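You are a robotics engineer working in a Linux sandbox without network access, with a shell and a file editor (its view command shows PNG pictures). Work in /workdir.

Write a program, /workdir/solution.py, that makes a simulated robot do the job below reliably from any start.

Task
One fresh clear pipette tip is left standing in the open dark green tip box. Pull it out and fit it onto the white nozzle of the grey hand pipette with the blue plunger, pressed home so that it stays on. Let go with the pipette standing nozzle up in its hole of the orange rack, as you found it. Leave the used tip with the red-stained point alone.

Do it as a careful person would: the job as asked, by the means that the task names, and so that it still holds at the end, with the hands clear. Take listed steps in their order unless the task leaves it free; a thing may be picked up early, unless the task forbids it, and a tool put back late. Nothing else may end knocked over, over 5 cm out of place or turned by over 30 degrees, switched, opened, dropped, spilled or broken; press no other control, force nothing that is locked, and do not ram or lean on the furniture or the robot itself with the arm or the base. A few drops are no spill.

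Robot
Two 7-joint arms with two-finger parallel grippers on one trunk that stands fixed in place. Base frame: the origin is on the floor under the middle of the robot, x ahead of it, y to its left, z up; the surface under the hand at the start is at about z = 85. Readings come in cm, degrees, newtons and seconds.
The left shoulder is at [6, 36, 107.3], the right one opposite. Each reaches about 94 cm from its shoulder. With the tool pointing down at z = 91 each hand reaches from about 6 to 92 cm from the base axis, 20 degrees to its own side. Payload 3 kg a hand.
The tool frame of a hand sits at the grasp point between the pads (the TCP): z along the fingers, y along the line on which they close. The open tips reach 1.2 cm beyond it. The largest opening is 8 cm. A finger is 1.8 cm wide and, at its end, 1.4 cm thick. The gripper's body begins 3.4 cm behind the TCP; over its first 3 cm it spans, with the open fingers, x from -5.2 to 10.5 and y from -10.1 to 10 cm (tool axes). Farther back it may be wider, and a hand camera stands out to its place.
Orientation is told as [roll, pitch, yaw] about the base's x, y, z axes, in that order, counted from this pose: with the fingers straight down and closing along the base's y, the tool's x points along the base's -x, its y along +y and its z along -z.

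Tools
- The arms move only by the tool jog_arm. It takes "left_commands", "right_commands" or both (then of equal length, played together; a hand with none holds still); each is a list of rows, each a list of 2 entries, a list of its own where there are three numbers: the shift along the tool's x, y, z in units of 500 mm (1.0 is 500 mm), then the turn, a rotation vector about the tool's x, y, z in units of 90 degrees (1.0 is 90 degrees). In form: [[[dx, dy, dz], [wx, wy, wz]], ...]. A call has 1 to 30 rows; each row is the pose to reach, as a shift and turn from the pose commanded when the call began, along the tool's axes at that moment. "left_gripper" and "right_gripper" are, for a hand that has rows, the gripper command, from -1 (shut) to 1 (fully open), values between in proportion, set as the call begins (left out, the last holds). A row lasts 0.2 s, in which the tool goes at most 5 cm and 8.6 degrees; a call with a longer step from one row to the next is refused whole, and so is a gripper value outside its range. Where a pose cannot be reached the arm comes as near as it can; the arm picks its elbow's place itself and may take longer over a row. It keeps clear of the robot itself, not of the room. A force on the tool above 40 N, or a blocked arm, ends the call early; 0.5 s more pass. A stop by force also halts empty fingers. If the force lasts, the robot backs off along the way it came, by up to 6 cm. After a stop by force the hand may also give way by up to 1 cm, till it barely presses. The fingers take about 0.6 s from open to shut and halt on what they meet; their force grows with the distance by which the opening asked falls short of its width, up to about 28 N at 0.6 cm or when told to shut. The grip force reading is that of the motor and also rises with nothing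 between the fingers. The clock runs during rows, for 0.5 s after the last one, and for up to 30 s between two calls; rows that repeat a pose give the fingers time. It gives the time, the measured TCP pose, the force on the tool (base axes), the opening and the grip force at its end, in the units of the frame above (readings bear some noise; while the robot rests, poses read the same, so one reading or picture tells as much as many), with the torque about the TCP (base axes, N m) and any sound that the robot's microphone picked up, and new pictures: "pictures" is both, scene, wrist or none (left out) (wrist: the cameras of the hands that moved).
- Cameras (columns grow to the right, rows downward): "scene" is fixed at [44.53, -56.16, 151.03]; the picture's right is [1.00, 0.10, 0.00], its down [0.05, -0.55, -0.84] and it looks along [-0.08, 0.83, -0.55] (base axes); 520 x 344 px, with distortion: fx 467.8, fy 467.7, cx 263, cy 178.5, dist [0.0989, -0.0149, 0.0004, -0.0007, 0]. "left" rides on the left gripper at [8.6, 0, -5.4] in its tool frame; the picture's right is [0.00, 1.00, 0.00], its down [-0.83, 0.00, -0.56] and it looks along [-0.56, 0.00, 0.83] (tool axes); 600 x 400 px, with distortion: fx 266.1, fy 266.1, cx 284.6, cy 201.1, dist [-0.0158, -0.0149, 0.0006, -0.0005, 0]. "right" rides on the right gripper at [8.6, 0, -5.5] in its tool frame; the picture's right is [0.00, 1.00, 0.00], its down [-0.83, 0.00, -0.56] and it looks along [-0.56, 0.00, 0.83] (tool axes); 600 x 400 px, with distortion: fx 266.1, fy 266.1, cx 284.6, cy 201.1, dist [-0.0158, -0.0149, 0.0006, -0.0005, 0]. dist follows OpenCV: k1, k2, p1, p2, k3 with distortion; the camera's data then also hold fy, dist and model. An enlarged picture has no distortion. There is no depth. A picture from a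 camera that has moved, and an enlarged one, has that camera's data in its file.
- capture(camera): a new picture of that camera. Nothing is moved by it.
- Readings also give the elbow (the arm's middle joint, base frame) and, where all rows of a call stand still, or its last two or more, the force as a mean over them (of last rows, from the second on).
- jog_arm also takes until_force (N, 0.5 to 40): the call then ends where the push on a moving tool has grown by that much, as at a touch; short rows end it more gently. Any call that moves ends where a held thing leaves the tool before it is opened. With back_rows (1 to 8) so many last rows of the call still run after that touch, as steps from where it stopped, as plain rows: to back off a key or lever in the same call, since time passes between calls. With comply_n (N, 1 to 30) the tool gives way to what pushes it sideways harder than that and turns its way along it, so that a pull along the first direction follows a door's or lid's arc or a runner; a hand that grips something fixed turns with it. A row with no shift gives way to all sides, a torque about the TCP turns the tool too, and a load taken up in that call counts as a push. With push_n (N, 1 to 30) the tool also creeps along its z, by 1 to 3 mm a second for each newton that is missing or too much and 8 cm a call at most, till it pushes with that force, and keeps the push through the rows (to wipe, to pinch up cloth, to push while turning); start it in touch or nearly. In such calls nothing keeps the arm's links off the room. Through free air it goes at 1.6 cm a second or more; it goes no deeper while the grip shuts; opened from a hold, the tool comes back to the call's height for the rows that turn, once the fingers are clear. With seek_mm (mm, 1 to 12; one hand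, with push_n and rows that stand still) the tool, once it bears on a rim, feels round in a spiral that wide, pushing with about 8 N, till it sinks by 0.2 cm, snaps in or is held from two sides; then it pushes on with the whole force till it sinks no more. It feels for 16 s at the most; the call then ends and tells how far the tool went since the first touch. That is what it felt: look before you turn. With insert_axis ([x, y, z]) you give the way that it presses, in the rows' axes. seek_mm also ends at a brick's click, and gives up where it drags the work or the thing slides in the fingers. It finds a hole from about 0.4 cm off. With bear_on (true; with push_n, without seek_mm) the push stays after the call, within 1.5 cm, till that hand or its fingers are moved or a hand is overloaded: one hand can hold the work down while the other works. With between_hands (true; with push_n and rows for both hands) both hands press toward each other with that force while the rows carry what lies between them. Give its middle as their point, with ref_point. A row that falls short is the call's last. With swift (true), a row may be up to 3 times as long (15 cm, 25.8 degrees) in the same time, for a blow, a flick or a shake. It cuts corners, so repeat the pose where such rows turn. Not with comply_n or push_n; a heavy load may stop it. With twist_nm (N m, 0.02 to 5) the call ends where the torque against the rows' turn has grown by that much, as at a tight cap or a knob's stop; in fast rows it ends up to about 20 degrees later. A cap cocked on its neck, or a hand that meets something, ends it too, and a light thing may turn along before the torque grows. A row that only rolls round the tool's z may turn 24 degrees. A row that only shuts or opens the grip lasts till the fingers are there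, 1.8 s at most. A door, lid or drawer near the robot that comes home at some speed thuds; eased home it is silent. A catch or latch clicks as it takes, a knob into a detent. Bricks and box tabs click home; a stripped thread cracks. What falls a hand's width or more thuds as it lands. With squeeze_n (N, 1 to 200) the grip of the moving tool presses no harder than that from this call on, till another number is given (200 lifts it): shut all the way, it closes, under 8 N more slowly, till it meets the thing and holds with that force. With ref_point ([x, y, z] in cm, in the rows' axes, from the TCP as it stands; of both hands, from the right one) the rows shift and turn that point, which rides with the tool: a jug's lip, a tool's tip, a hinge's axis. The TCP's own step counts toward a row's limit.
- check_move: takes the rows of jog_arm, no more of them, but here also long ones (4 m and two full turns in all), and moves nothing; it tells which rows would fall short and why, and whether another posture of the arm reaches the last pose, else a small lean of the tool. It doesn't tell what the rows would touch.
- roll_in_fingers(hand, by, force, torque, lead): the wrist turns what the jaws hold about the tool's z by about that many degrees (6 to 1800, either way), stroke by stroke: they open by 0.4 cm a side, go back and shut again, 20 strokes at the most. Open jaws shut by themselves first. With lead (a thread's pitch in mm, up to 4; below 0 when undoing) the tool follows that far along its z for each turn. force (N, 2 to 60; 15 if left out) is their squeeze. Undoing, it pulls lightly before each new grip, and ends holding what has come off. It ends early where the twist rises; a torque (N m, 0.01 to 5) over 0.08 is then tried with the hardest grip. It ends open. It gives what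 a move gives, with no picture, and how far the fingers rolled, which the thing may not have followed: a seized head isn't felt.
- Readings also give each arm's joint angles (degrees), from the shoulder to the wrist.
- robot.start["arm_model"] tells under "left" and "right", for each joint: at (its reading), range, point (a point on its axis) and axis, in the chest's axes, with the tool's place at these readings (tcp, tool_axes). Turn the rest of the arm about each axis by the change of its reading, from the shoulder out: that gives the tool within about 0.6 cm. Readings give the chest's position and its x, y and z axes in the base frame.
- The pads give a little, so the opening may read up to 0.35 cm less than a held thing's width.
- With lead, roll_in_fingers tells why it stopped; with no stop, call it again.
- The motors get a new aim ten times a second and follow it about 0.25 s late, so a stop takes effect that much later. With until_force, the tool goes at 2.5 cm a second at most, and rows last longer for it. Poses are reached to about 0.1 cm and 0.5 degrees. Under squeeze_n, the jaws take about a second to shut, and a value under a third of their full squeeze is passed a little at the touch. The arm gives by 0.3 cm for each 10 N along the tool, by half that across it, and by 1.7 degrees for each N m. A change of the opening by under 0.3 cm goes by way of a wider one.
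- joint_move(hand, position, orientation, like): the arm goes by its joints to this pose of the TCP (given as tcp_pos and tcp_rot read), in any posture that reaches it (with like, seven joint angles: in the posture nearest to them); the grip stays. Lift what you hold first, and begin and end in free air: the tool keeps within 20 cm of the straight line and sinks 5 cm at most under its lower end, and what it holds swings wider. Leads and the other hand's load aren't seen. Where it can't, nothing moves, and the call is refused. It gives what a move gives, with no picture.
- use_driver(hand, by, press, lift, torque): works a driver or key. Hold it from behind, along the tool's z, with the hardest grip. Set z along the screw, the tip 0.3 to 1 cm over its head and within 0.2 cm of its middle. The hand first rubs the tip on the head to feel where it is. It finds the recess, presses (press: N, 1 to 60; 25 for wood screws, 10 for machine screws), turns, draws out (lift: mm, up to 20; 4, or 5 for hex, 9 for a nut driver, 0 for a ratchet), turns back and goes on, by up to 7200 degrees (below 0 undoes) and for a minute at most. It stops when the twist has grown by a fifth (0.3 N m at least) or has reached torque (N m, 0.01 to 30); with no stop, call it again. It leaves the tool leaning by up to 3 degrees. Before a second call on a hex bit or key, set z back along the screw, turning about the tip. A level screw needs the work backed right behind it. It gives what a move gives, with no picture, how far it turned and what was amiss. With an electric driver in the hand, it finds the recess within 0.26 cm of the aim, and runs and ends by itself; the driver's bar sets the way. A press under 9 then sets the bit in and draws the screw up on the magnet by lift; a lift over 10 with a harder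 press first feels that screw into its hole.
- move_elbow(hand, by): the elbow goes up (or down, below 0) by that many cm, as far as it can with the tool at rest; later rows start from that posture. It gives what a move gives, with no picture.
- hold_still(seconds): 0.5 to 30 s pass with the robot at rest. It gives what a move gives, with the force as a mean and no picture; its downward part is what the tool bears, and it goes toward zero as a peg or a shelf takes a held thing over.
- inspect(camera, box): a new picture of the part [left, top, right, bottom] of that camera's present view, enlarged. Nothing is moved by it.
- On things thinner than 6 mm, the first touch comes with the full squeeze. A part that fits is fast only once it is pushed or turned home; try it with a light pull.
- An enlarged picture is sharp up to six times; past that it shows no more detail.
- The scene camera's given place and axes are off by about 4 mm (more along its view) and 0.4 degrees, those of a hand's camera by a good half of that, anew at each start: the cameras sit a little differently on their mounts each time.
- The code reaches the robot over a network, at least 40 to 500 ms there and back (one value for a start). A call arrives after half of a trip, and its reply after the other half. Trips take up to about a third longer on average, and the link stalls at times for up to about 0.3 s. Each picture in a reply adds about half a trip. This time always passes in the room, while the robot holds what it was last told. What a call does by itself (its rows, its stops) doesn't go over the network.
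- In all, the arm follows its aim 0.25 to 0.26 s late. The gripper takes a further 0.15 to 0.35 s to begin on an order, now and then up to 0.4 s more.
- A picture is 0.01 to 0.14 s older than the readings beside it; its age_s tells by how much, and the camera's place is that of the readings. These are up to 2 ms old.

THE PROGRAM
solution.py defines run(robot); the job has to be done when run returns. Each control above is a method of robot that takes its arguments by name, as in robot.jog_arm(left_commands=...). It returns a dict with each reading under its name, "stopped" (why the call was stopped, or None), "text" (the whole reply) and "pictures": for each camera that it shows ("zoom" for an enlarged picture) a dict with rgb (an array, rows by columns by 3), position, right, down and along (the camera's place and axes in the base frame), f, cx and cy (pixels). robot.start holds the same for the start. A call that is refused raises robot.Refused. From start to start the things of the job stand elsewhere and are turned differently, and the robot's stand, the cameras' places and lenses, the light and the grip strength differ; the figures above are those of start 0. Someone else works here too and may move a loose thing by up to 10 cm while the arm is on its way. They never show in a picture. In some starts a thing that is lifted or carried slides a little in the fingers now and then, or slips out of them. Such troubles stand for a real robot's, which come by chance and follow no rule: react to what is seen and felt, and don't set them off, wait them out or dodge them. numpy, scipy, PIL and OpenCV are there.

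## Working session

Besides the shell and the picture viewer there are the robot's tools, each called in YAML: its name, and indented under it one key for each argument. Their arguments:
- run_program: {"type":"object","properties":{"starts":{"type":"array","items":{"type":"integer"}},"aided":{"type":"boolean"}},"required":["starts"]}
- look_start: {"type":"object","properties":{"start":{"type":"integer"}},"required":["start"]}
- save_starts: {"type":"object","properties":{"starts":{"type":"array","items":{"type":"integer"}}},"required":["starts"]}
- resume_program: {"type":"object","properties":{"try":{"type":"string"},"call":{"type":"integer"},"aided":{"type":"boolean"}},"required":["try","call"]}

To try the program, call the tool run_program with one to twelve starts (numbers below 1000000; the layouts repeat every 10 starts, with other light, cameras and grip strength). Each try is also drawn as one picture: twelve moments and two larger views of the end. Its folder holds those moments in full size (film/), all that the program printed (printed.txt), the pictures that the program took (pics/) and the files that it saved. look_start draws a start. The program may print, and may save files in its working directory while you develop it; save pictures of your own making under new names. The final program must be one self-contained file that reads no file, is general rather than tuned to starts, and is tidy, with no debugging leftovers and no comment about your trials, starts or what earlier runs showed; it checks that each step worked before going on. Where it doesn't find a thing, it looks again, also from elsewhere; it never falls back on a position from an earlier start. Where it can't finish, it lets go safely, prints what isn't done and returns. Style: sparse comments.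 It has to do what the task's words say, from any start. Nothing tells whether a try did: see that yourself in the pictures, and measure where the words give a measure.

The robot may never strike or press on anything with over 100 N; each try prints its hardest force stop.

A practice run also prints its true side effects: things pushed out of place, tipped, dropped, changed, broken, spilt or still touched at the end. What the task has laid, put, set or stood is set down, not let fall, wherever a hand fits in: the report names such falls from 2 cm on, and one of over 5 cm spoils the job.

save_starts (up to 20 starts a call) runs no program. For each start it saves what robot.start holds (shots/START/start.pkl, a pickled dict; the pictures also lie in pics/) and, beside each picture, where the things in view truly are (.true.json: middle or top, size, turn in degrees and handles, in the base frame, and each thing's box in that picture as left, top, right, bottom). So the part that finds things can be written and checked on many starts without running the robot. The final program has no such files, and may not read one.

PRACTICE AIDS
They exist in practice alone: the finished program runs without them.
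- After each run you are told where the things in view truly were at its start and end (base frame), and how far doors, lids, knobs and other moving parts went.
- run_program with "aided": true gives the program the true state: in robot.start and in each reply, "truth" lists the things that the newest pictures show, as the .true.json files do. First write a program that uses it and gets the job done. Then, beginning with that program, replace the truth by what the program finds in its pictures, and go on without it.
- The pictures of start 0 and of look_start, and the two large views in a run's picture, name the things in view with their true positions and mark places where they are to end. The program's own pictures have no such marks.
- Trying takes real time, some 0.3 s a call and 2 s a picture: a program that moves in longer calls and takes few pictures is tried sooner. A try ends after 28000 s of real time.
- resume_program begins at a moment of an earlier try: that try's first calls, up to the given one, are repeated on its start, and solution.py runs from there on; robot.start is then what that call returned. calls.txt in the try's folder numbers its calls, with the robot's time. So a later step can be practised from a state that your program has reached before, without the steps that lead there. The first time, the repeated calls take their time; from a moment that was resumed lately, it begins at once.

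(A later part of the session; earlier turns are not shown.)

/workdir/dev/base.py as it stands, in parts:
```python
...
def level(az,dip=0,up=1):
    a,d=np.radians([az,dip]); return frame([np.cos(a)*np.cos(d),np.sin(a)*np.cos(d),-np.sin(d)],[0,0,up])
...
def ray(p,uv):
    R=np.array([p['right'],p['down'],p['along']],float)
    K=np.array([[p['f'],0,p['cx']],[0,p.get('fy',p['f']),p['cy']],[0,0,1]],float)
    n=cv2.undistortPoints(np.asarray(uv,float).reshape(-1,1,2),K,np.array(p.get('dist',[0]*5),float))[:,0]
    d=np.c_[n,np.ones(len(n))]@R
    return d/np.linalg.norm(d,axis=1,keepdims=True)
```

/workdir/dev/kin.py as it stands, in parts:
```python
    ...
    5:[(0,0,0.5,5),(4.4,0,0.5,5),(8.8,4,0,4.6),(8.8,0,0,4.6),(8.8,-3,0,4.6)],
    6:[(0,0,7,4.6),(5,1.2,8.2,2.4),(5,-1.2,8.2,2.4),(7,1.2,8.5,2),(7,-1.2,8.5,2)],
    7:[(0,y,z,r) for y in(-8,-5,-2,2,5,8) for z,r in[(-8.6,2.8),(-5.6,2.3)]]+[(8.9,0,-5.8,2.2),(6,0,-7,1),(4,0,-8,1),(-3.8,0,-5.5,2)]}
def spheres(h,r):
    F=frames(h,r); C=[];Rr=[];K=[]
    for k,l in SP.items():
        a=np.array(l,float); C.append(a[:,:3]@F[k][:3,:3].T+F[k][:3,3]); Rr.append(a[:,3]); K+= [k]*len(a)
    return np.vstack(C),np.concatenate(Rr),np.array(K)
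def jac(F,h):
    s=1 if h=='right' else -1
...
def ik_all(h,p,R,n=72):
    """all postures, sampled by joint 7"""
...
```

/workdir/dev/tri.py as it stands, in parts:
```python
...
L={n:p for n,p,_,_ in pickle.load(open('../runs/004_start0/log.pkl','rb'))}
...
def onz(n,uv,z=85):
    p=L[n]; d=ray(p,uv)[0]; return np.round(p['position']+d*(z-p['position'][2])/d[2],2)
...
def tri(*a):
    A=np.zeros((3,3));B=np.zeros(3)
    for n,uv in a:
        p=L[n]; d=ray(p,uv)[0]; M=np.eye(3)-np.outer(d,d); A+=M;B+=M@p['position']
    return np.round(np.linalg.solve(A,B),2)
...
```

View /workdir/dev/t.png

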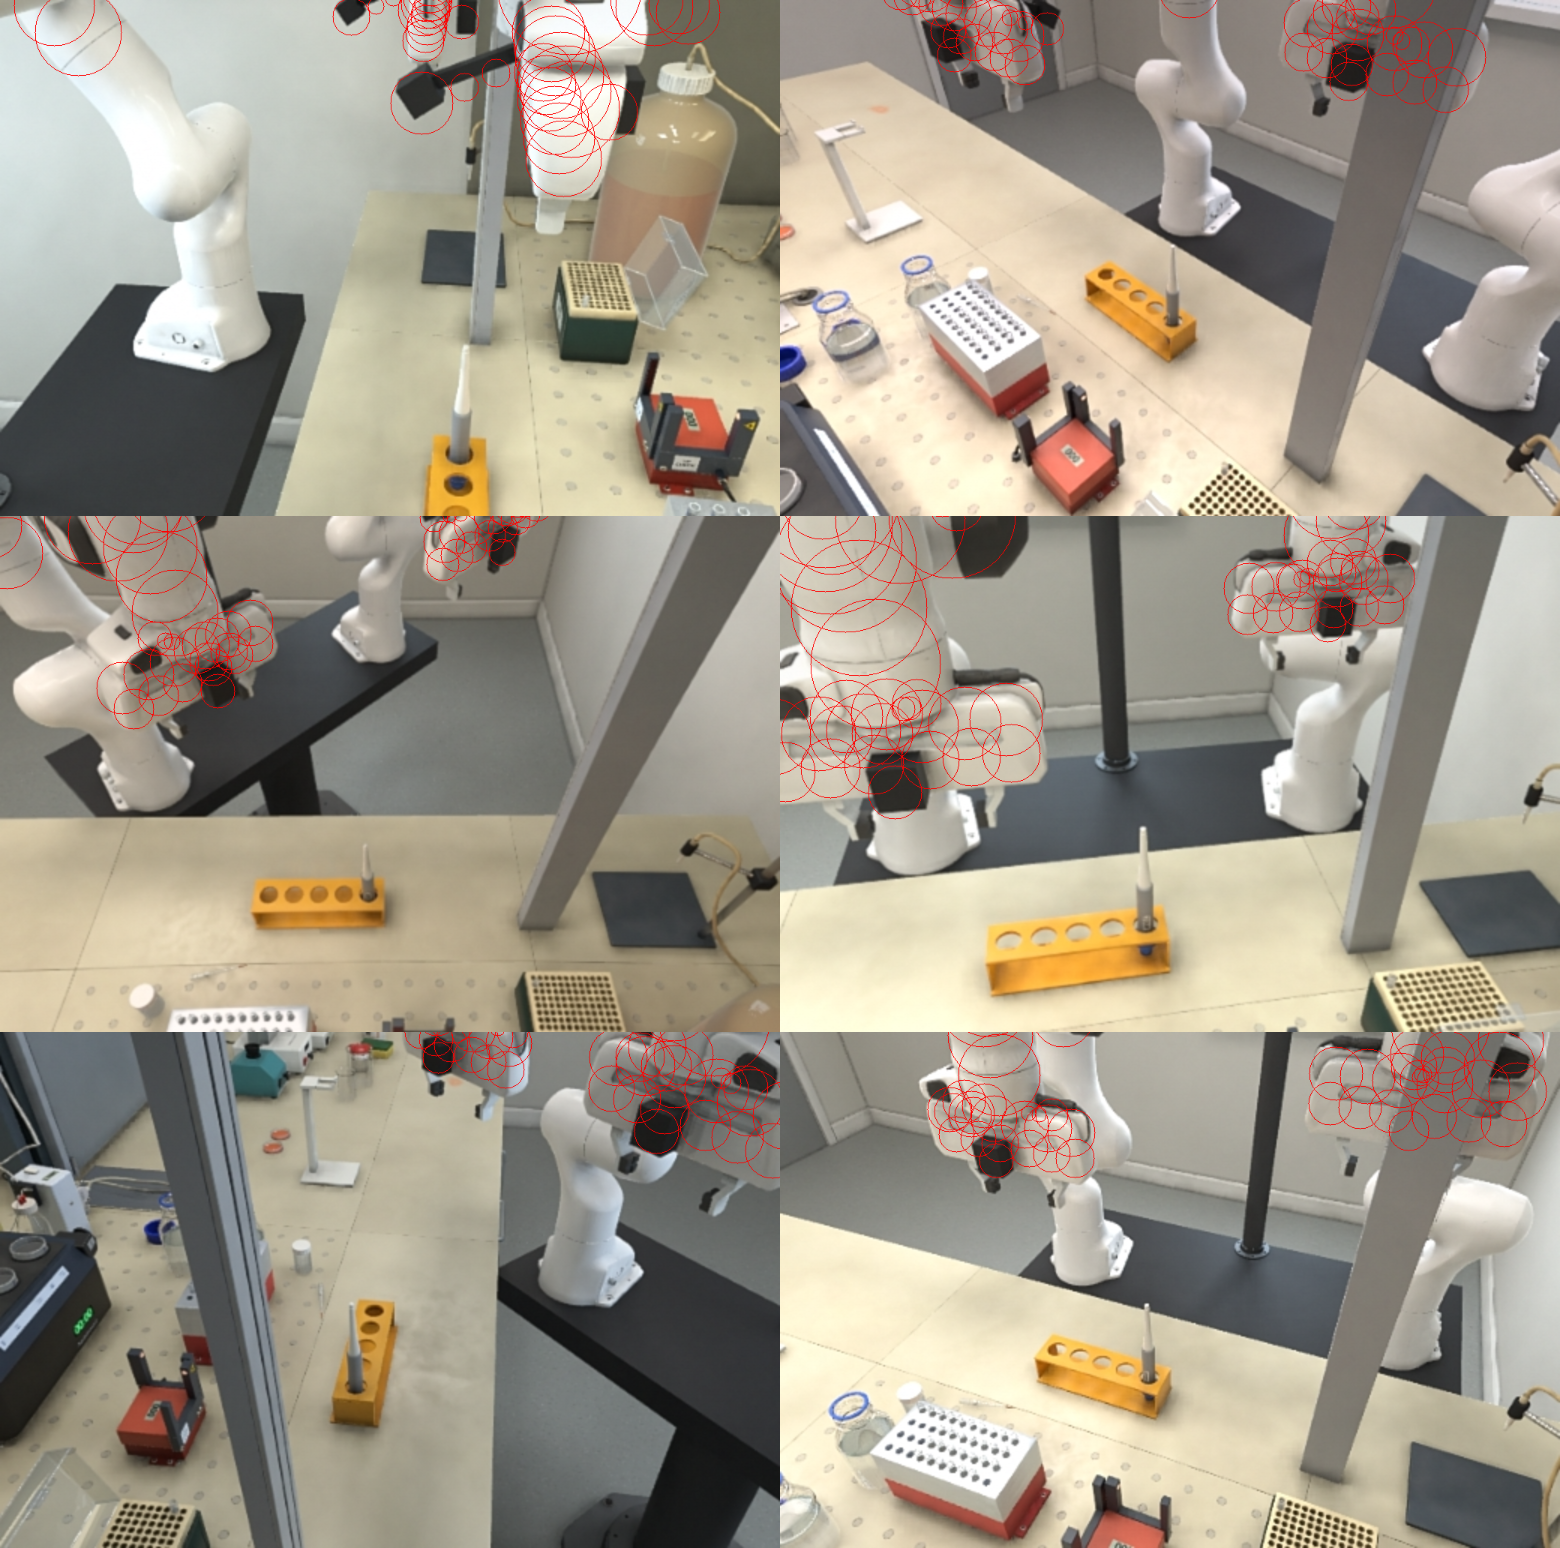

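```bash
cd /workdir/dev; python3 - <<'E'
s=open('kin.py').read()
s=s.replace("6:[(0,0,7,4.6),(5,1.2,8.2,2.4),(5,-1.2,8.2,2.4),(7,1.2,8.5,2),(7,-1.2,8.5,2)]","6:[(0,0,7,4.6),(1.2,5,8.2,2.4),(-1.2,5,8.2,2.4),(1.2,7,8.5,2),(-1.2,7,8.5,2)]")
s=s.replace("a=np.array(l,float); C.append","a=np.array(l,float)\n        if h=='left': a[:,{2:1,3:2,4:1,5:2,6:1,7:1}[k]]*=-1\n        C.append")
open('kin.py','w').write(s)
E
cat > srch.py <<'E'
from kin import *
def lay(B):
    if not B: return np.eye(3),np.zeros(3)
    return Rot.from_euler('z',-45,degrees=True).as_matrix(),np.array([35.4,7.06,0])
OB={'post':([47.3,24.2,85],[50.3,30,200]),'red':([69.3,1.2,85],[80.2,11.8,95.3]),'vial':([65.5,-28,85],[74.7,-9.2,97.3]),'box':([60,21.8,85],[69.2,34.6,94]),
'lid':([69.2,21.8,90],[77,34.6,102]),'pip':([45,-2.6,85],[47,-.6,97.3]),'noz':([45.6,-2,85],[46.4,-1.2,105.9]),'rack':([42.4,-21,85],[49.6,1,90.5]),'table':([28,-200,0],[200,200,85]),'bottle':([68,-45,85],[85,-29,100])}
def clear(h,r,B,skip=()):
    M,t=lay(B); C,Rr,K=spheres(h,r); C=(C-t)@M; res={}
    for n,(lo,hi) in OB.items():
        if n in skip: continue
        d=np.linalg.norm(np.maximum(0,np.maximum(np.array(lo)-C,C-np.array(hi))),axis=1)-Rr; i=d.argmin(); res[n]=(round(float(d[i]),1),int(K[i]))
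    return res
if __name__=='__main__':
  for B in(0,1):
    M,t=lay(B); p=M@[62.2,23,95.2]+t
    for dip in(0,10,20,30,40):
        for az in range(50,111,10):
            o=f'B{B} dip{dip} az{az}'
            for up in(1,-1):
                R=M@level(az,dip,up); best=None
                for r in ik_all('right',p,R,66):
                    if abs(r[0])>110: continue
                    c=clear('right',r,B); c['box']=(round(c['box'][0]+4,1),7); m=min(c,key=lambda k:c[k][0])
                    if best is None or c[m][0]>best[0]: best=(c[m][0],m,c[m][1],r.round().astype(int).tolist())
                o+=f' | {str(best):58s}'
            print(o)
E
python3 srch.py
```

```text
B0 dip0 az50 | (-0.1, 'post', 7, [-10, 95, 83, 85, 160, 27, -73])         | (-0.9, 'table', 7, [-10, 97, 84, 85, 161, 26, 104])       
B0 dip0 az60 | (-1.0, 'pip', 5, [-8, 98, 88, 77, 150, 11, -68])           | (-1.0, 'pip', 5, [-3, 71, 65, 84, 144, 25, -209])         
B0 dip0 az70 | (-0.2, 'red', 7, [-6, 96, 91, 76, 111, 0, -27])            | (-0.9, 'table', 7, [-6, 98, 93, 76, 111, -1, -209])       
B0 dip0 az80 | (-1.3, 'red', 7, [9, 56, 42, 85, 109, 38, 23])             | (-1.3, 'red', 7, [5, 60, 50, 84, 105, 33, -159])          
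B0 dip0 az90 | (-0.2, 'red', 7, [25, 51, 18, 82, 107, 56, 38])            | (-1.9, 'red', 6, [14, 55, 33, 82, 98, 48, -143])          
B0 dip0 az100 | (-1.1, 'red', 5, [39, 54, -6, 76, 111, 74, 48])            | (-2.4, 'red', 6, [28, 54, 10, 75, 100, 66, -133])         
B0 dip0 az110 | (-4.6, 'red', 5, [53, 65, -34, 66, 125, 94, 58])           | (-4.6, 'red', 5, [48, 63, -26, 66, 118, 90, -123])        
B0 dip10 az50 | None                                                       | None                                                      
B0 dip10 az60 | (-0.1, 'pip', 5, [-2, 73, 67, 77, 162, 11, -48])           | (-0.1, 'pip', 5, [3, 64, 58, 79, 155, 15, -209])          
B0 dip10 az70 | (0.1, 'red', 7, [-1, 87, 83, 67, 137, -7, -42])            | (0.1, 'red', 7, [-2, 84, 81, 71, 128, -4, -209])          
B0 dip10 az80 | (-0.7, 'red', 7, [14, 52, 38, 84, 104, 29, 33])            | (-0.7, 'red', 7, [8, 57, 49, 83, 97, 23, -148])           
B0 dip10 az90 | (0.3, 'red', 7, [42, 47, -4, 83, 111, 56, 48])             | (-1.2, 'red', 6, [32, 47, 9, 82, 104, 50, -133])          
B0 dip10 az100 | (0.4, 'red', 5, [40, 51, -6, 76, 102, 66, 53])             | (-1.5, 'red', 6, [57, 55, -31, 77, 118, 77, -123])        
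B0 dip10 az110 | (-1.4, 'red', 5, [43, 58, -15, 67, 100, 79, 58])           | (-1.4, 'red', 5, [58, 65, -41, 68, 121, 90, -118])        
B0 dip20 az50 | (-0.5, 'post', 7, [-7, 82, 74, 84, -154, 24, -98])         | (-0.5, 'post', 7, [54, 45, -9, 79, 163, 14, -159])        
B0 dip20 az60 | (0.6, 'post', 7, [14, 61, 41, 93, -13, -27, -209])         | (0.6, 'post', 7, [12, 59, 47, 72, 162, 3, -204])          
B0 dip20 az70 | (1.0, 'red', 7, [4, 75, 53, 69, -116, -11, -128])          | (1.0, 'red', 7, [5, 77, 73, 62, 138, -13, -209])          
B0 dip20 az80 | (0.6, 'red', 7, [47, 44, -5, 85, 111, 39, 53])             | (0.6, 'red', 7, [39, 44, 5, 84, 107, 35, -128])           
B0 dip20 az90 | (1.4, 'red', 7, [52, 47, -16, 82, 106, 53, 58])            | (0.9, 'red', 6, [37, 46, 4, 82, 95, 45, -123])            
B0 dip20 az100 | (0.3, 'lid', 7, [64, 57, -41, 77, 114, 75, 63])            | (0.3, 'lid', 7, [57, 53, -30, 77, 107, 69, -118])         
B0 dip20 az110 | (-1.3, 'lid', 7, [52, 58, -29, 67, 101, 79, 63])           | (-1.3, 'lid', 7, [64, 67, -53, 68, 121, 90, -113])        
B0 dip30 az50 | (-0.8, 'post', 7, [32, 49, 21, 94, 15, -21, -209])         | (-0.8, 'post', 7, [35, 51, 11, 65, -162, -6, -209])       
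B0 dip30 az60 | (0.6, 'post', 7, [18, 53, 35, 94, -4, -17, -209])          | (0.6, 'post', 7, [22, 59, 38, 58, 164, -13, -199])        
B0 dip30 az70 | (1.8, 'post', 7, [33, 64, 2, 51, -111, -32, -88])          | (1.8, 'post', 7, [16, 76, 68, 44, 140, -28, -209])        
B0 dip30 az80 | (2.1, 'red', 7, [53, 44, -12, 83, 98, 35, 69])             | (2.1, 'red', 7, [71, 50, -38, 84, 111, 47, -108])         
B0 dip30 az90 | (1.3, 'lid', 7, [77, 59, -55, 82, 117, 67, 74])            | (1.3, 'lid', 7, [73, 55, -47, 82, 112, 62, -108])         
B0 dip30 az100 | (-0.1, 'lid', 7, [75, 67, -63, 76, 121, 81, 74])           | (-0.1, 'lid', 7, [73, 63, -56, 76, 115, 77, -108])        
B0 dip30 az110 | (-1.7, 'lid', 7, [71, 74, -69, 68, 126, 93, 74])           | (-1.7, 'lid', 7, [69, 70, -62, 67, 119, 90, -108])        
B0 dip40 az50 | (-0.9, 'post', 7, [43, 44, 8, 92, 24, -6, -209])           | (-0.9, 'post', 7, [52, 64, -26, 41, -134, -32, -209])     
B0 dip40 az60 | (0.6, 'post', 7, [26, 47, 26, 93, 5, -4, -209])            | (0.6, 'post', 7, [88, 61, -57, 85, 110, 36, -78])         
B0 dip40 az70 | (1.5, 'post', 7, [12, 53, 41, 91, -14, 3, -209])           | (1.5, 'post', 7, [81, 55, -50, 84, 105, 41, -88])         
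B0 dip40 az80 | (2.1, 'lid', 7, [85, 64, -64, 83, 114, 59, 89])            | (2.1, 'lid', 7, [81, 59, -56, 82, 108, 55, -93])          
B0 dip40 az90 | (0.8, 'lid', 7, [81, 66, -65, 79, 113, 70, 84])            | (0.8, 'lid', 7, [77, 60, -56, 79, 106, 64, -98])          
B0 dip40 az100 | (-0.7, 'lid', 7, [75, 65, -61, 73, 108, 76, 79])           | (-0.7, 'lid', 7, [80, 76, -76, 74, 122, 85, -98])         
B0 dip40 az110 | (-2.2, 'lid', 7, [73, 78, -77, 65, 123, 93, 79])           | (-2.2, 'lid', 7, [72, 74, -70, 65, 116, 90, -103])        
B1 dip0 az50 | (-0.1, 'post', 7, [-23, 98, 88, 49, 160, 23, -73])         | (-0.9, 'table', 7, [19, 66, -18, 50, -164, 25, -179])     
B1 dip0 az60 | (-1.0, 'pip', 5, [-17, 95, 91, 36, 134, 6, -48])           | (-1.0, 'pip', 5, [-16, 82, 61, 44, 147, 15, -209])        
B1 dip0 az70 | (-0.2, 'red', 7, [-17, 84, 69, 44, 106, 10, 3])            | (-0.9, 'table', 7, [-18, 89, 80, 43, 97, 6, -179])        
B1 dip0 az80 | (-1.3, 'red', 7, [-9, 71, 35, 50, 108, 27, 33])            | (-1.3, 'red', 7, [-16, 77, 54, 49, 91, 20, -148])         
B1 dip0 az90 | (-0.2, 'red', 7, [9, 69, -10, 49, 126, 51, 53])            | (-1.9, 'red', 6, [5, 69, -1, 48, 119, 48, -128])          
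B1 dip0 az100 | (-1.1, 'red', 5, [0, 79, 7, 32, 99, 54, 63])               | (-2.4, 'red', 6, [12, 80, -31, 35, 134, 63, -113])        
B1 dip0 az110 | None                                                       | None                                                      
B1 dip10 az50 | (-0.2, 'post', 7, [12, 84, 7, 35, 25, -22, -209])          | (-0.2, 'post', 7, [6, 71, 6, 37, -156, 8, -209])          
B1 dip10 az60 | (-0.1, 'pip', 5, [-5, 83, 39, 47, -12, -22, -209])         | (-0.1, 'pip', 5, [6, 74, 15, 31, 149, 4, -164])           
B1 dip10 az70 | (0.1, 'red', 7, [-3, 71, 34, 43, 112, 9, 33])              | (0.1, 'red', 7, [-6, 74, 42, 42, 106, 6, -148])           
B1 dip10 az80 | (-0.7, 'red', 7, [6, 65, 5, 50, 113, 28, 53])              | (-0.7, 'red', 7, [1, 66, 16, 50, 106, 25, -128])          
B1 dip10 az90 | (0.3, 'red', 7, [10, 68, -11, 49, 113, 44, 63])            | (-1.2, 'red', 6, [3, 68, 5, 48, 101, 38, -118])           
B1 dip10 az100 | (0.4, 'red', 5, [14, 77, -32, 37, 122, 59, 74])            | (-1.5, 'red', 6, [8, 76, -13, 36, 106, 55, -108])         
B1 dip10 az110 | None                                                       | None                                                      
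B1 dip20 az50 | (-0.5, 'post', 7, [17, 73, -4, 49, 37, -14, -209])         | (-0.5, 'post', 7, [34, 86, -55, 39, 110, 4, -53])         
B1 dip20 az60 | (0.6, 'post', 7, [-1, 72, 25, 56, 4, -15, -209])           | (0.6, 'post', 7, [16, 73, -1, 37, 99, 0, -98])            
B1 dip20 az70 | (1.0, 'red', 7, [13, 67, -2, 46, 104, 13, 74])             | (1.0, 'red', 7, [21, 68, -20, 48, 116, 19, -103])         
B1 dip20 az80 | (0.6, 'red', 7, [24, 69, -32, 51, 120, 35, 79])            | (0.6, 'red', 7, [21, 67, -24, 51, 114, 32, -103])         
B1 dip20 az90 | (1.4, 'red', 7, [19, 70, -29, 48, 112, 45, 79])            | (0.9, 'red', 6, [10, 67, -9, 47, 96, 39, -103])           
B1 dip20 az100 | (0.3, 'lid', 7, [15, 78, -37, 34, 114, 58, 84])            | (0.3, 'lid', 7, [21, 84, -63, 37, 138, 64, -93])          
B1 dip20 az110 | None                                                       | None                                                      
B1 dip30 az50 | (-0.8, 'post', 7, [43, 98, -91, 51, 122, 28, -209])        | (-0.8, 'post', 7, [42, 92, -79, 49, 112, 23, -32])        
B1 dip30 az60 | (0.6, 'post', 7, [6, 66, 11, 57, 18, -3, -209])            | (0.6, 'post', 7, [38, 81, -60, 50, 113, 24, -58])         
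B1 dip30 az70 | (1.8, 'post', 7, [26, 69, -31, 49, 97, 23, 104])           | (1.8, 'post', 7, [35, 77, -55, 51, 116, 32, -73])         
B1 dip30 az80 | (2.1, 'red', 7, [31, 75, -53, 50, 116, 42, 99])            | (2.1, 'red', 7, [27, 72, -42, 49, 108, 38, -83])          
B1 dip30 az90 | (1.3, 'lid', 7, [23, 74, -43, 44, 108, 49, 94])            | (1.3, 'lid', 7, [29, 81, -66, 46, 128, 56, -83])          
B1 dip30 az100 | None                                                       | None                                                      
B1 dip30 az110 | None                                                       | None                                                      
B1 dip40 az50 | (-0.9, 'post', 7, [31, 72, -40, 51, 57, 19, -199])         | (-0.9, 'post', 7, [41, 93, -88, 49, 108, 38, -22])        
B1 dip40 az60 | (0.6, 'post', 7, [16, 65, -10, 53, 35, 14, -209])          | (0.6, 'post', 7, [40, 95, -92, 51, 123, 45, -37])         
B1 dip40 az70 | (1.5, 'post', 7, [-1, 66, 20, 54, 4, 15, -209])            | (1.5, 'post', 7, [38, 89, -82, 49, 121, 48, -53])         
B1 dip40 az80 | (2.1, 'lid', 7, [28, 76, -52, 44, 99, 45, 114])            | (2.1, 'lid', 7, [34, 87, -80, 46, 124, 54, -63])          
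B1 dip40 az90 | (0.8, 'lid', 7, [27, 93, -94, 38, 139, 64, 114])           | (0.8, 'lid', 7, [27, 89, -85, 37, 131, 62, -68])          
B1 dip40 az100 | None                                                       | None                                                      
B1 dip40 az110 | None                                                       | None                                                      
```

```bash
cd /workdir/dev; sed -i '/^print/d' tri.py; cat > t2.py <<'E'
from tri import *
print('prong y+',tri(('r_red',(464,290)),('r4_red',(360,388))),tri(('r_red',(464,290)),('s_red',(333,2))),onz('r_red',(478,280),95.2),onz('r_red',(455,280),95.2),onz('r_red',(472,301),95.2))
print('body top corner',tri(('r_red',(389,344)),('r4_red',(289,371)),('s_red',(487,115))))
print('body foot',onz('r_red',(393,159)),onz('r_red',(220,159)))
print('bar top',tri(('r_red',(412,208)),('s_red',(303,105))))
print('lid top near',tri(('r4_box',(101,285)),('r3',(1477-1200,698-400))))
print('deck corners',[onz('r4z',u,94) for u in [(706-600,1025-800),(945-600,938-800),(1074-600,1133-800),(873-600,1190-800)]])
print('holes',[onz('r4z',u,94) for u in [(742-600,1032-800),(922-600,967-800),(1043-600,1129-800),(883-600,1176-800),(868-600,987-800)]])
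for u in [(101,285),(160,288),(186,99),(242,95),(320,218)]: 
    p=L['r4_box']; d=ray(p,u)[0]; print(u,np.round(p['position']+d*(21.7-p['position'][1])/d[1],2))
E
python3 t2.py
```

```text
prong y+ [67.66  9.76 97.45] [70.05 11.15 95.69] [68.7  11.35 95.2 ] [68.7  10.32 95.2 ] [69.85 11.36 95.2 ]
body top corner [79.73 12.   87.34]
body foot [68.08 10.4  85.  ] [68.08  1.36 85.  ]
bar top [69.77 10.75 88.95]
lid top near [ 76.76  22.51 100.41]
deck corners [array([68.93, 22.07, 94.  ]), array([60.29, 22.19, 94.  ]), array([60.55, 34.32, 94.  ]), array([68.97, 34.21, 94.  ])]
holes [array([68.09, 22.98, 94.  ]), array([61.47, 23.04, 94.  ]), array([61.46, 33.49, 94.  ]), array([68.14, 33.46, 94.  ]), array([63.37, 23.04, 94.  ])]
(101, 285) [ 76.1   21.7  100.88]
(160, 288) [ 72.68  21.7  101.86]
(186, 99) [73.05 21.7  91.81]
(242, 95) [69.52 21.7  93.03]
(320, 218) [ 65.17  21.7  100.93]
```

```bash
cd /workdir/dev; python3 - <<'E'
s=open('srch.py').read()
s=s.replace("'red':([69.3,1.2,85],[80.2,11.8,95.3])","'red':([68,1.2,85],[80.2,11.6,90]),'prong':([69.2,10.4,85],[70.7,11.6,95.4]),'prong2':([69.2,1.2,85],[80,4.2,95.4])")
s=s.replace("'lid':([69.2,21.8,90],[77,34.6,102])","'lid':([69.3,21.7,90],[77,34.6,96]),'lid2':([70.4,21.7,90],[77,34.6,99]),'lid3':([71.6,21.7,90],[77,34.6,102])")
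open('srch.py','w').write(s)
s=open('kin.py').read()
s=s.replace("[(0,y,z,r) for y in(-8,-5,-2,2,5,8) for z,r in[(-8.6,2.8),(-5.6,2.3)]]","[(0,y,z,r) for y in(-6,-3,0,3,6) for z,r in[(-8.8,3.),(-5.6,2.3)]]+[(x,y,z,1.2) for x in(-.9,.9) for y in(-9,9) for z in(-4.5,-6.5,-8.5,-10)]")
open('kin.py','w').write(s)
E
cat > s2.py <<'E'
from srch import *
def top(c,n=3): return ' '.join(f'{k}:{v[0]}/{v[1]}' for k,v in sorted(c.items(),key=lambda kv:kv[1][0])[:n])
for B in(0,1):
    M,t=lay(B); p=M@[62.2,23,95.4]+t
    for dip,az in[(20,72),(25,75),(25,85)]:
        R=M@level(az,dip,-1); print('GRASP',B,dip,az)
        for r in ik_all('right',p,R,34):
            c=clear('right',r,B)
            if abs(r[0])<110 and min(v[0] for v in c.values())>0: print('   ',r.round().astype(int),top(c,4),'noz',c['noz'],c['pip'])
    p=M@[46,-1.6,105.8]+t
    for az in(40,65):
        R=M@level(az,-25,1); print('INS',B,az)
        for r in ik_all('right',p,R,17):
            c=clear('right',r,B)
            if abs(r[0])<110 and min(v[0] for v in c.values())>0: print('   ',r.round().astype(int),top(c,4))
    p=M@[46,-1.6,94]+t
    for az,dip in[(-60,10),(-35,10)]:
        R=M@level(az,dip,1); print('LEFT',B,az)
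        for r in ik_all('left',p,R,17):
            c=clear('left',r,B)
            if abs(r[0])<110 and min(v[0] for v in c.values())>0: print('   ',r.round().astype(int),top(c,4))
E
python3 s2.py
```

```text
GRASP 0 20 72
    [   5   81   80   59  130  -18 -209] prong:1.2/7 post:1.8/7 table:1.8/7 box:2.6/7 noz (4.3, 5) (5.9, 5)
    [   4   82   83   62  118  -19 -199] prong:1.2/7 post:1.8/7 table:1.8/7 box:2.6/7 noz (4.3, 5) (5.9, 5)
    [   3   84   87   66  105  -20 -189] prong:1.2/7 post:1.8/7 table:1.8/7 box:2.6/7 noz (4.3, 5) (5.9, 5)
    [   9   59   55   80   99    3 -149] prong:1.2/7 post:1.8/7 table:1.8/7 box:2.6/7 noz (4.3, 5) (5.9, 5)
    [   2   73   74   80   81  -10 -149] prong:1.2/7 post:1.8/7 table:1.8/7 box:2.6/7 noz (4.3, 5) (5.9, 5)
    [  27   46   24   83  112   20 -139] prong:1.2/7 post:1.8/7 table:1.8/7 box:2.6/7 noz (4.3, 5) (5.9, 5)
    [   0   75   77   83   68  -12 -139] prong:1.2/7 post:1.8/7 table:1.8/7 box:2.6/7 noz (4.3, 5) (5.9, 5)
    [  52   43  -10   86  122   33 -129] prong:1.2/7 post:1.8/7 table:1.8/7 box:2.6/7 noz (4.3, 5) (5.9, 5)
    [   0   76   77   86   58  -13 -129] prong:1.2/7 post:1.8/7 table:1.8/7 box:2.6/7 noz (4.3, 5) (5.9, 5)
    [  74   50  -39   88  132   45 -120] prong:1.2/7 post:1.8/7 table:1.8/7 box:2.6/7 noz (4.3, 5) (5.9, 5)
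    [-106  -50  141   88  132   45 -120] prong:1.2/7 post:1.8/7 table:1.8/7 box:2.6/7 noz (4.3, 5) (5.9, 5)
    [  -1   76   76   88   48  -13 -120] prong:1.2/7 post:1.8/7 table:1.8/7 box:2.6/7 noz (4.3, 5) (5.9, 5)
    [  87   61  -59   90  141   54 -110] prong:1.2/7 post:1.8/7 table:1.8/7 box:2.6/7 noz (4.3, 5) (5.5, 5)
    [ -93  -61  121   90  141   54 -110] prong:1.2/7 post:1.8/7 table:1.8/7 box:2.6/7 noz (4.3, 5) (5.5, 5)
    [  -1   75   74   90   39  -13 -110] prong:1.2/7 post:1.8/7 table:1.8/7 box:2.6/7 noz (4.3, 5) (5.5, 5)
    [  93   75  -72   92  151   62 -100] prong:1.2/7 post:1.8/7 table:1.8/7 box:2.6/7 noz (3.9, 5) (4.9, 5)
    [ -87  -75  108   92  151   62 -100] prong:1.2/7 post:1.8/7 table:1.8/7 box:2.6/7 noz (3.9, 5) (4.9, 5)
    [  -2   75   73   92   29  -13 -100] prong:1.2/7 post:1.8/7 table:1.8/7 box:2.6/7 noz (3.9, 5) (4.9, 5)
    [ 97  88 -83  93 160  67 -90] prong:1.2/7 post:1.8/7 table:1.8/7 box:2.6/7 noz (3.4, 5) (4.0, 5)
    [-83 -88  97  93 160  67 -90] prong:1.2/7 post:1.8/7 table:1.8/7 box:2.6/7 noz (3.4, 5) (4.0, 5)
    [ -2  74  71  93  20 -13 -90] prong:1.2/7 post:1.8/7 table:1.8/7 box:2.6/7 noz (3.4, 5) (4.0, 5)
    [ -2  74  68  94  11 -13 -80] prong:1.2/7 post:1.8/7 table:1.8/7 box:2.6/7 noz (2.8, 5) (2.8, 5)
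    [ -1  73  66  94   1 -13 -70] prong:1.2/7 post:1.8/7 pip:1.8/5 table:1.8/7 noz (2.3, 5) (1.8, 5)
    [ -1  73  64  94  -8 -13 -60] pip:1.1/5 prong:1.2/7 post:1.8/7 noz:1.8/5 noz (1.8, 5) (1.1, 5)
    [ -1  73  62  93 -17 -13 -50] pip:0.7/5 noz:1.0/4 prong:1.2/7 post:1.8/7 noz (1.0, 4) (0.7, 5)
    [  11   69   38   67 -100  -21   49] prong:1.2/7 table:1.2/4 rack:1.6/4 post:1.8/7 noz (2.8, 4) (2.0, 4)
    [ 26  63  12  67 -80 -33  49] pip:0.4/4 noz:1.1/4 prong:1.2/7 table:1.2/4 noz (1.1, 4) (0.4, 4)
    [  10   71   43   63 -114  -19   59] prong:1.2/7 table:1.6/4 post:1.8/7 prong2:1.8/5 noz (4.3, 5) (4.0, 4)
    [  10   73   46   60 -126  -18   69] prong:1.2/7 post:1.8/7 table:1.8/7 prong2:2.0/5 noz (4.3, 5) (5.7, 4)
    [   9   74   49   57 -138  -18   79] prong:1.2/7 prong2:1.5/4 post:1.8/7 table:1.8/7 noz (4.3, 5) (5.9, 5)
    [   9   75   53   55 -150  -18   89] prong2:0.9/4 prong:1.2/7 post:1.8/7 red:1.8/4 noz (4.3, 5) (5.9, 5)
GRASP 0 25 75
    [  55   44  -14   85  112   34 -120] prong:1.9/7 post:2.1/7 table:2.6/7 box:2.9/7 noz (5.6, 5) (7.9, 5)
    [   8   58   56   85   68    1 -120] prong:1.9/7 post:2.1/7 table:2.6/7 box:2.9/7 noz (5.6, 5) (7.9, 5)
    [  80   55  -49   88  127   50 -110] prong:1.9/7 post:2.1/7 table:2.6/7 box:2.9/7 noz (4.8, 5) (7.2, 5)
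    [-100  -55  131   88  127   50 -110] prong:1.9/7 post:2.1/7 table:2.6/7 box:2.9/7 noz (4.8, 5) (7.2, 5)
    [   5   62   61   88   53   -3 -110] prong:1.9/7 post:2.1/7 table:2.6/7 box:2.9/7 noz (4.8, 5) (7.2, 5)
    [  90   70  -69   90  140   61 -100] prong:1.9/7 post:2.1/7 table:2.6/7 box:2.9/7 noz (4.1, 5) (6.4, 5)
    [ -90  -70  111   90  140   61 -100] prong:1.9/7 post:2.1/7 table:2.6/7 box:2.9/7 noz (4.1, 5) (6.4, 5)
    [   3   64   63   90   40   -5 -100] prong:1.9/7 post:2.1/7 table:2.6/7 box:2.9/7 noz (4.1, 5) (6.4, 5)
    [ 95  85 -82  91 151  69 -90] prong:1.9/7 post:2.1/7 table:2.6/7 box:2.9/7 noz (3.5, 5) (5.0, 5)
    [-85 -85  98  91 151  69 -90] prong:1.9/7 post:2.1/7 table:2.6/7 box:2.9/7 noz (3.5, 5) (5.0, 5)
    [  2  66  63  91  29  -6 -90] prong:1.9/7 post:2.1/7 table:2.6/7 box:2.9/7 noz (3.5, 5) (5.0, 5)
    [  1  67  63  93  18  -6 -80] prong:1.9/7 post:2.1/7 table:2.6/7 noz:2.8/5 noz (2.8, 5) (3.7, 5)
    [  0  67  62  93   7  -7 -70] prong:1.9/7 post:2.1/7 noz:2.3/5 pip:2.5/5 noz (2.3, 5) (2.5, 5)
    [  0  68  61  93  -4  -7 -60] pip:1.5/5 prong:1.9/7 noz:1.9/5 post:2.1/7 noz (1.9, 5) (1.5, 5)
    [  0  69  60  93 -15  -6 -50] pip:1.0/5 noz:1.7/5 prong:1.9/7 post:2.1/7 noz (1.7, 5) (1.0, 5)
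    [ -1  70  59  92 -26  -6 -40] noz:0.8/4 pip:1.0/5 prong:1.9/7 post:2.1/7 noz (0.8, 4) (1.0, 5)
GRASP 0 25 85
    [  78   58  -53   85  124   63 -110] prong:2.0/7 lid2:2.0/7 lid3:2.1/7 lid:2.6/7 noz (4.4, 5) (7.4, 5)
    [-102  -58  127   85  124   63 -110] prong:2.0/7 lid2:2.0/7 lid3:2.1/7 lid:2.6/7 noz (4.4, 5) (7.4, 5)
    [   8   56   50   85   56   14 -110] prong:2.0/7 lid2:2.0/7 lid3:2.1/7 lid:2.6/7 noz (4.4, 5) (7.4, 5)
    [  88   75  -74   88  142   75 -100] prong:2.0/7 lid2:2.0/7 lid3:2.1/7 lid:2.6/7 noz (3.6, 5) (6.0, 5)
    [ -92  -75  106   88  142   75 -100] prong:2.0/7 lid2:2.0/7 lid3:2.1/7 lid:2.6/7 noz (3.6, 5) (6.0, 5)
    [   3   62   58   88   38   10 -100] prong:2.0/7 lid2:2.0/7 lid3:2.1/7 lid:2.6/7 noz (3.6, 5) (6.0, 5)
    [ 91  91 -87  89 156  83 -90] prong:2.0/7 lid2:2.0/7 lid3:2.1/7 lid:2.6/7 noz (3.1, 5) (4.6, 5)
    [-89 -91  93  89 156  83 -90] prong:2.0/7 lid2:2.0/7 lid3:2.1/7 lid:2.6/7 noz (3.1, 5) (4.6, 5)
    [  0  66  62  89  24   7 -90] prong:2.0/7 lid2:2.0/7 lid3:2.1/7 lid:2.6/7 noz (3.1, 5) (4.6, 5)
    [ -2  69  65  90  10   6 -80] prong:2.0/7 lid2:2.0/7 lid3:2.1/7 lid:2.6/7 noz (2.7, 5) (3.5, 5)
    [ -4  72  66  90  -3   6 -70] prong:2.0/7 lid2:2.0/7 lid3:2.1/7 lid:2.6/7 noz (2.6, 5) (2.7, 5)
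    [ -5  76  68  90 -17   7 -60] noz:1.3/4 prong:2.0/7 lid2:2.0/7 lid3:2.1/7 noz (1.3, 4) (2.4, 5)
INS 0 40
    [-54  58  80 155 146  79 -45] noz:0.8/7 pip:1.4/7 rack:2.9/4 table:5.8/5
    [-48  30  80 157 161  91 -24] noz:0.8/7 pip:1.4/7 table:5.8/5 rack:6.6/6
    [ -46  -48  100  155 -149   82   37] noz:0.8/7 pip:1.4/7 table:5.8/5 rack:6.6/6
    [ -41  -79  101  152 -138   65   58] noz:0.8/7 pip:1.4/7 table:5.8/5 rack:6.6/6
INS 0 65
    [-61  72  83 147 118  47 -24] noz:0.9/7 pip:1.4/7 rack:3.1/5 table:5.8/5
    [-52  29  76 151 131  81  -4] noz:0.9/7 pip:1.4/7 rack:3.1/5 table:5.8/5
    [ 75   8 -46 154 150 101  16] noz:0.9/7 pip:1.4/7 rack:3.1/5 table:5.8/5
    [-105   -8  134  154  150  101   16] noz:0.9/7 pip:1.4/7 rack:3.1/5 table:5.8/5
    [ -53  -82  106  154 -146   98   78] noz:0.9/7 pip:1.4/7 rack:3.1/5 table:5.8/5
LEFT 0 -60
    [-28  20  63 145 151  49  -4] rack:0.8/7 post:0.9/4 noz:1.4/7 pip:1.9/7
    [ 76  10 -38 147 154  60  16] rack:0.8/7 noz:1.4/7 pip:1.9/7 post:4.2/4
    [-104  -10  142  147  154   60   16] rack:0.8/7 noz:1.4/7 pip:1.9/7 post:4.2/4
    [-63 -33 106 149 161  69  37] rack:0.8/7 noz:1.4/7 pip:1.9/7 table:4.2/7
LEFT 0 -35
GRASP 1 20 72
    [  27   69  -34   50  124   26 -100] prong:1.2/7 post:1.8/7 table:1.8/7 box:2.6/7 noz (3.9, 5) (4.9, 5)
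    [  -6   72   43   50   56    0 -100] prong:1.2/7 post:1.8/7 table:1.8/7 box:2.6/7 noz (3.9, 5) (4.9, 5)
    [ 37  79 -60  54 140  35 -90] prong:1.2/7 post:1.8/7 table:1.8/7 box:2.6/7 noz (3.4, 5) (4.0, 5)
    [-10  74  50  54  40  -3 -90] prong:1.2/7 post:1.8/7 table:1.8/7 box:2.6/7 noz (3.4, 5) (4.0, 5)
    [ 42  90 -80  56 153  41 -80] prong:1.2/7 post:1.8/7 table:1.8/7 box:2.6/7 noz (2.8, 5) (2.8, 5)
    [-12  76  52  56  27  -5 -80] prong:1.2/7 post:1.8/7 table:1.8/7 box:2.6/7 noz (2.8, 5) (2.8, 5)
    [-14  77  53  58  15  -6 -70] prong:1.2/7 post:1.8/7 pip:1.8/5 table:1.8/7 noz (2.3, 5) (1.8, 5)
    [-14  78  53  58   5  -6 -60] pip:1.1/5 prong:1.2/7 post:1.8/7 noz:1.8/5 noz (1.8, 5) (1.1, 5)
    [-15  78  52  58  -6  -6 -50] pip:0.7/5 noz:0.9/4 prong:1.2/7 post:1.8/7 noz (0.9, 4) (0.7, 5)
    [-16  80  52  57 -17  -6 -40] noz:0.4/4 pip:0.6/5 rack:1.1/5 prong:1.2/7 noz (0.4, 4) (0.6, 5)
    [-16  81  53  56 -28  -5 -30] rack:0.4/5 noz:0.5/4 pip:0.9/5 prong:1.2/7 noz (0.5, 4) (0.9, 5)
    [-17  83  55  53 -41  -3 -20] noz:0.2/4 pip:0.4/4 rack:0.4/5 prong:1.2/7 noz (0.2, 4) (0.4, 4)
GRASP 1 25 75
    [ 27  70 -37  51 114  30 -90] prong:1.9/7 post:2.1/7 table:2.6/7 box:2.9/7 noz (3.5, 5) (5.0, 5)
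    [  2  66  19  51  66  11 -90] prong:1.9/7 post:2.1/7 table:2.6/7 box:2.9/7 noz (3.5, 5) (5.0, 5)
    [ 39  83 -70  54 138  42 -80] prong:1.9/7 post:2.1/7 table:2.6/7 noz:2.8/5 noz (2.8, 5) (3.7, 5)
    [ -6  69  35  54  42   5 -80] prong:1.9/7 post:2.1/7 table:2.6/7 noz:2.8/5 noz (2.8, 5) (3.7, 5)
    [ 41  97 -91  57 155  49 -70] prong:1.9/7 post:2.1/7 noz:2.3/5 pip:2.5/5 noz (2.3, 5) (2.5, 5)
    [-10  71  42  57  25   2 -70] prong:1.9/7 post:2.1/7 noz:2.3/5 pip:2.5/5 noz (2.3, 5) (2.5, 5)
    [-12  73  45  58  11   1 -60] pip:1.5/5 prong:1.9/7 noz:1.9/5 post:2.1/7 noz (1.9, 5) (1.5, 5)
    [-14  75  48  58  -2   1 -50] pip:1.0/5 noz:1.7/5 prong:1.9/7 post:2.1/7 noz (1.7, 5) (1.0, 5)
    [-16  77  50  58 -15   1 -40] noz:0.6/4 pip:1.0/5 prong:1.9/7 post:2.1/7 noz (0.6, 4) (1.0, 5)
GRASP 1 25 85
    [ 30  76 -54  51 126  48 -90] prong:2.0/7 lid2:2.0/7 lid3:2.1/7 lid:2.6/7 noz (3.1, 5) (4.6, 5)
    [ -4  68  27  51  54  20 -90] prong:2.0/7 lid2:2.0/7 lid3:2.1/7 lid:2.6/7 noz (3.1, 5) (4.6, 5)
    [ 37  91 -84  54 151  58 -80] prong:2.0/7 lid2:2.0/7 lid3:2.1/7 lid:2.6/7 noz (2.7, 5) (3.5, 5)
    [-12  72  43  54  29  14 -80] prong:2.0/7 lid2:2.0/7 lid3:2.1/7 lid:2.6/7 noz (2.7, 5) (3.5, 5)
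    [-16  76  52  55  10  13 -70] prong:2.0/7 lid2:2.0/7 lid3:2.1/7 lid:2.6/7 noz (2.6, 5) (2.7, 5)
    [-19  80  59  55  -7  12 -60] noz:0.9/4 prong:2.0/7 lid2:2.0/7 lid3:2.1/7 noz (0.9, 4) (2.4, 5)
INS 1 40
    [  38   15  -23  140 -158   89   -4] noz:0.8/7 pip:1.4/7 table:5.8/5 rack:6.6/6
    [  85   39  -68  137 -143   75   16] noz:0.8/7 pip:1.4/7 table:5.8/5 rack:6.6/6
    [ -95  -39  112  137 -143   75   16] noz:0.8/7 pip:1.4/7 table:5.8/5 rack:6.6/6
    [  95   73  -80  134 -131   53   37] noz:0.8/7 pip:1.4/7 table:5.8/5 rack:6.6/6
    [ -85  -73  100  134 -131   53   37] noz:0.8/7 pip:1.4/7 table:5.8/5 rack:6.6/6
INS 1 65
    [-79  81  81 134 132  50 -45] noz:0.9/7 pip:1.4/7 rack:2.5/4 table:5.8/5
    [101 -81 -99 134 132  50 -45] noz:0.9/7 pip:1.4/7 rack:2.5/4 table:5.8/5
    [-71  48  72 137 142  71 -24] noz:0.9/7 pip:1.4/7 rack:3.1/5 table:5.8/5
    [ 109  -48 -108  137  142   71  -24] noz:0.9/7 pip:1.4/7 rack:3.1/5 table:5.8/5
    [-44  20  47 140 157  86  -4] noz:0.9/7 pip:1.4/7 rack:3.1/5 table:5.8/5
    [  88   68  -76  139 -152   83   58] noz:0.9/7 pip:1.4/7 rack:3.1/5 table:5.8/5
    [ -92  -68  104  139 -152   83   58] noz:0.9/7 pip:1.4/7 rack:3.1/5 table:5.8/5
LEFT 1 -60
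    [ 58  88 -70  43 154  86  78] rack:0.8/7 noz:1.4/7 pip:1.9/7 table:4.2/7
    [15 85 60 43 26 51 78] rack:0.8/7 noz:1.4/7 pip:1.9/7 table:4.2/7
LEFT 1 -35
```

```bash
cd /workdir/dev; cat > s3.py <<'E'
from srch import *
def top(c,n=3): return ' '.join(f'{k}:{v[0]}/{v[1]}' for k,v in sorted(c.items(),key=lambda kv:kv[1][0])[:n])
def best(h,p,R,B):
    o=None
    for r in ik_all(h,p,R,66):
        c=clear(h,r,B); m=min((r-LO).min(),(HI-r).min())
        if abs(r[0])<110 and min(v[0] for v in c.values())>0.5 and (o is None or m>o[0]): o=(round(m),r.round().astype(int).tolist(),top(c,4))
    return o
for B in(0,1):
    M,t=lay(B)
    for az in range(-20,161,20): print(B,'INS',az,best('right',M@[46,-1.6,105.8]+t,M@level(az,-25,1),B))
    for dip,up,z in[(22,-1,95.7),(0,1,96)]:
        for az in range(-80,41,20): print(B,'LEFT',dip,up,az,best('left',M@[46,-1.6,z]+t,M@level(az,dip,up),B))
E
python3 s3.py
```

```text
0 INS -20 (39, [77, 18, -12, 135, -104, 107, -27], 'noz:0.9/7 pip:1.5/7 table:6.2/5 rack:7.5/7')
0 INS 0 (30, [-45, -40, 105, 144, -107, 72, -7], 'noz:1.0/7 pip:1.6/7 table:6.7/5 rack:7.5/7')
0 INS 20 (26, [-38, -69, 98, 148, -123, 52, 28], 'noz:0.9/7 pip:1.5/7 table:6.2/5 rack:7.5/7')
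0 INS 40 (21, [-42, -72, 101, 153, -140, 69, 53], 'noz:0.8/7 pip:1.4/7 table:5.8/5 rack:6.6/6')
0 INS 60 (26, [-61, 73, 82, 148, 123, 50, -32], 'noz:0.8/7 pip:1.4/7 rack:4.1/5 table:5.8/5')
0 INS 80 (30, [-58, 52, 79, 144, 104, 61, 3], 'noz:0.9/7 rack:0.9/5 pip:1.6/7 table:5.8/5')
0 INS 100 (37, [25, 18, -9, 137, 109, 112, 28], 'noz:0.9/7 rack:0.9/5 pip:1.6/7 table:5.8/5')
0 INS 120 (51, [-35, 42, 56, 123, 72, 91, 38], 'noz:0.8/7 pip:1.4/7 vial:3.7/5 rack:4.1/5')
0 INS 140 None
0 INS 160 None
0 LEFT 22 -1 -80 (36, [-39, 24, 76, 138, 113, 29, -159], 'post:1.1/4 noz:1.2/7 pip:1.8/7 table:2.4/7')
0 LEFT 22 -1 -60 (17, [-63, -14, 104, 144, 147, 44, -148], 'noz:1.1/7 pip:1.6/7 table:2.4/7 rack:2.8/7')
0 LEFT 22 -1 -40 (2, [-49, 59, 84, 146, -162, 47, 109], 'noz:1.1/7 pip:1.5/7 rack:2.1/7 table:2.4/7')
0 LEFT 22 -1 -20 (23, [-55, -22, 103, 139, -141, 27, -184], 'noz:1.2/7 pip:1.7/7 rack:2.4/7 table:2.4/7')
0 LEFT 22 -1 0 (27, [-45, -72, 111, 140, 70, -6, 23], 'noz:1.3/7 pip:1.9/7 table:2.4/7 rack:2.9/7')
0 LEFT 22 -1 20 (27, [-42, -72, 100, 138, 4, 21, 89], 'noz:1.2/7 pip:1.7/7 rack:2.4/7 table:2.4/7')
0 LEFT 22 -1 40 (25, [-47, -74, 100, 125, 7, 48, 94], 'rack:0.9/7 noz:1.1/7 pip:1.5/7 table:2.4/7')
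0 LEFT 0 1 -80 (25, [95, 30, -66, 146, 139, 95, 33], 'post:0.8/4 rack:1.3/7 pip:2.2/7 noz:2.8/7')
0 LEFT 0 1 -60 (14, [-25, 18, 58, 148, 150, 63, -2], 'post:0.6/4 rack:0.8/7 pip:1.9/7 noz:2.8/7')
0 LEFT 0 1 -40 None
0 LEFT 0 1 -20 None
0 LEFT 0 1 0 None
0 LEFT 0 1 20 None
0 LEFT 0 1 40 None
1 INS -20 (52, [9, 36, 23, 111, -112, 122, -42], 'noz:0.9/7 pip:1.5/7 table:6.2/5 rack:7.5/7')
1 INS 0 (50, [49, 27, -23, 124, -111, 95, -27], 'noz:1.0/7 pip:1.6/7 table:6.7/5 rack:7.5/7')
1 INS 20 (43, [87, 44, -68, 131, -117, 67, -2], 'noz:0.9/7 pip:1.5/7 table:6.2/5 rack:7.5/7')
1 INS 40 (31, [-86, -66, 102, 135, -133, 58, 33], 'noz:0.8/7 pip:1.4/7 table:5.8/5 rack:6.6/6')
1 INS 60 (24, [104, -68, -102, 136, 140, 64, -42], 'noz:0.8/7 pip:1.4/7 rack:3.1/4 table:5.8/5')
1 INS 80 (42, [-75, 56, 75, 132, 121, 58, -12], 'noz:0.9/7 rack:0.9/5 pip:1.6/7 table:5.8/5')
1 INS 100 (47, [-57, 34, 52, 127, 110, 80, 18], 'noz:0.9/7 rack:0.9/5 pip:1.6/7 table:5.8/5')
1 INS 120 (51, [4, 31, -17, 117, 113, 115, 38], 'noz:0.8/7 pip:1.4/7 vial:3.7/5 rack:4.1/5')
1 INS 140 None
1 INS 160 None
1 LEFT 22 -1 -80 None
1 LEFT 22 -1 -60 (27, [24, 72, 33, 43, 43, 54, -98], 'noz:1.1/7 pip:1.6/7 table:2.4/7 rack:2.8/7')
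1 LEFT 22 -1 -40 (40, [26, 59, 27, 65, 69, 29, -108], 'noz:1.1/7 pip:1.5/7 rack:2.1/7 table:2.4/7')
1 LEFT 22 -1 -20 (44, [47, 55, 0, 65, 110, 17, -118], 'noz:1.2/7 pip:1.7/7 rack:2.4/7 table:2.4/7')
1 LEFT 22 -1 0 (29, [73, 67, -41, 58, 135, 8, -98], 'noz:1.3/7 pip:1.9/7 table:2.4/7 rack:2.9/7')
1 LEFT 22 -1 20 (25, [-103, -70, 122, 72, -38, -7, 94], 'noz:1.2/7 pip:1.7/7 rack:2.4/7 table:2.4/7')
1 LEFT 22 -1 40 (27, [82, 72, -58, 68, -22, 18, 89], 'rack:0.9/7 noz:1.1/7 pip:1.5/7 table:2.4/7')
1 LEFT 0 1 -80 None
1 LEFT 0 1 -60 (21, [48, 78, -37, 41, 132, 82, 69], 'rack:0.8/7 pip:1.9/7 noz:2.8/7 table:5.2/7')
1 LEFT 0 1 -40 None
1 LEFT 0 1 -20 None
1 LEFT 0 1 0 None
1 LEFT 0 1 20 None
1 LEFT 0 1 40 None
```

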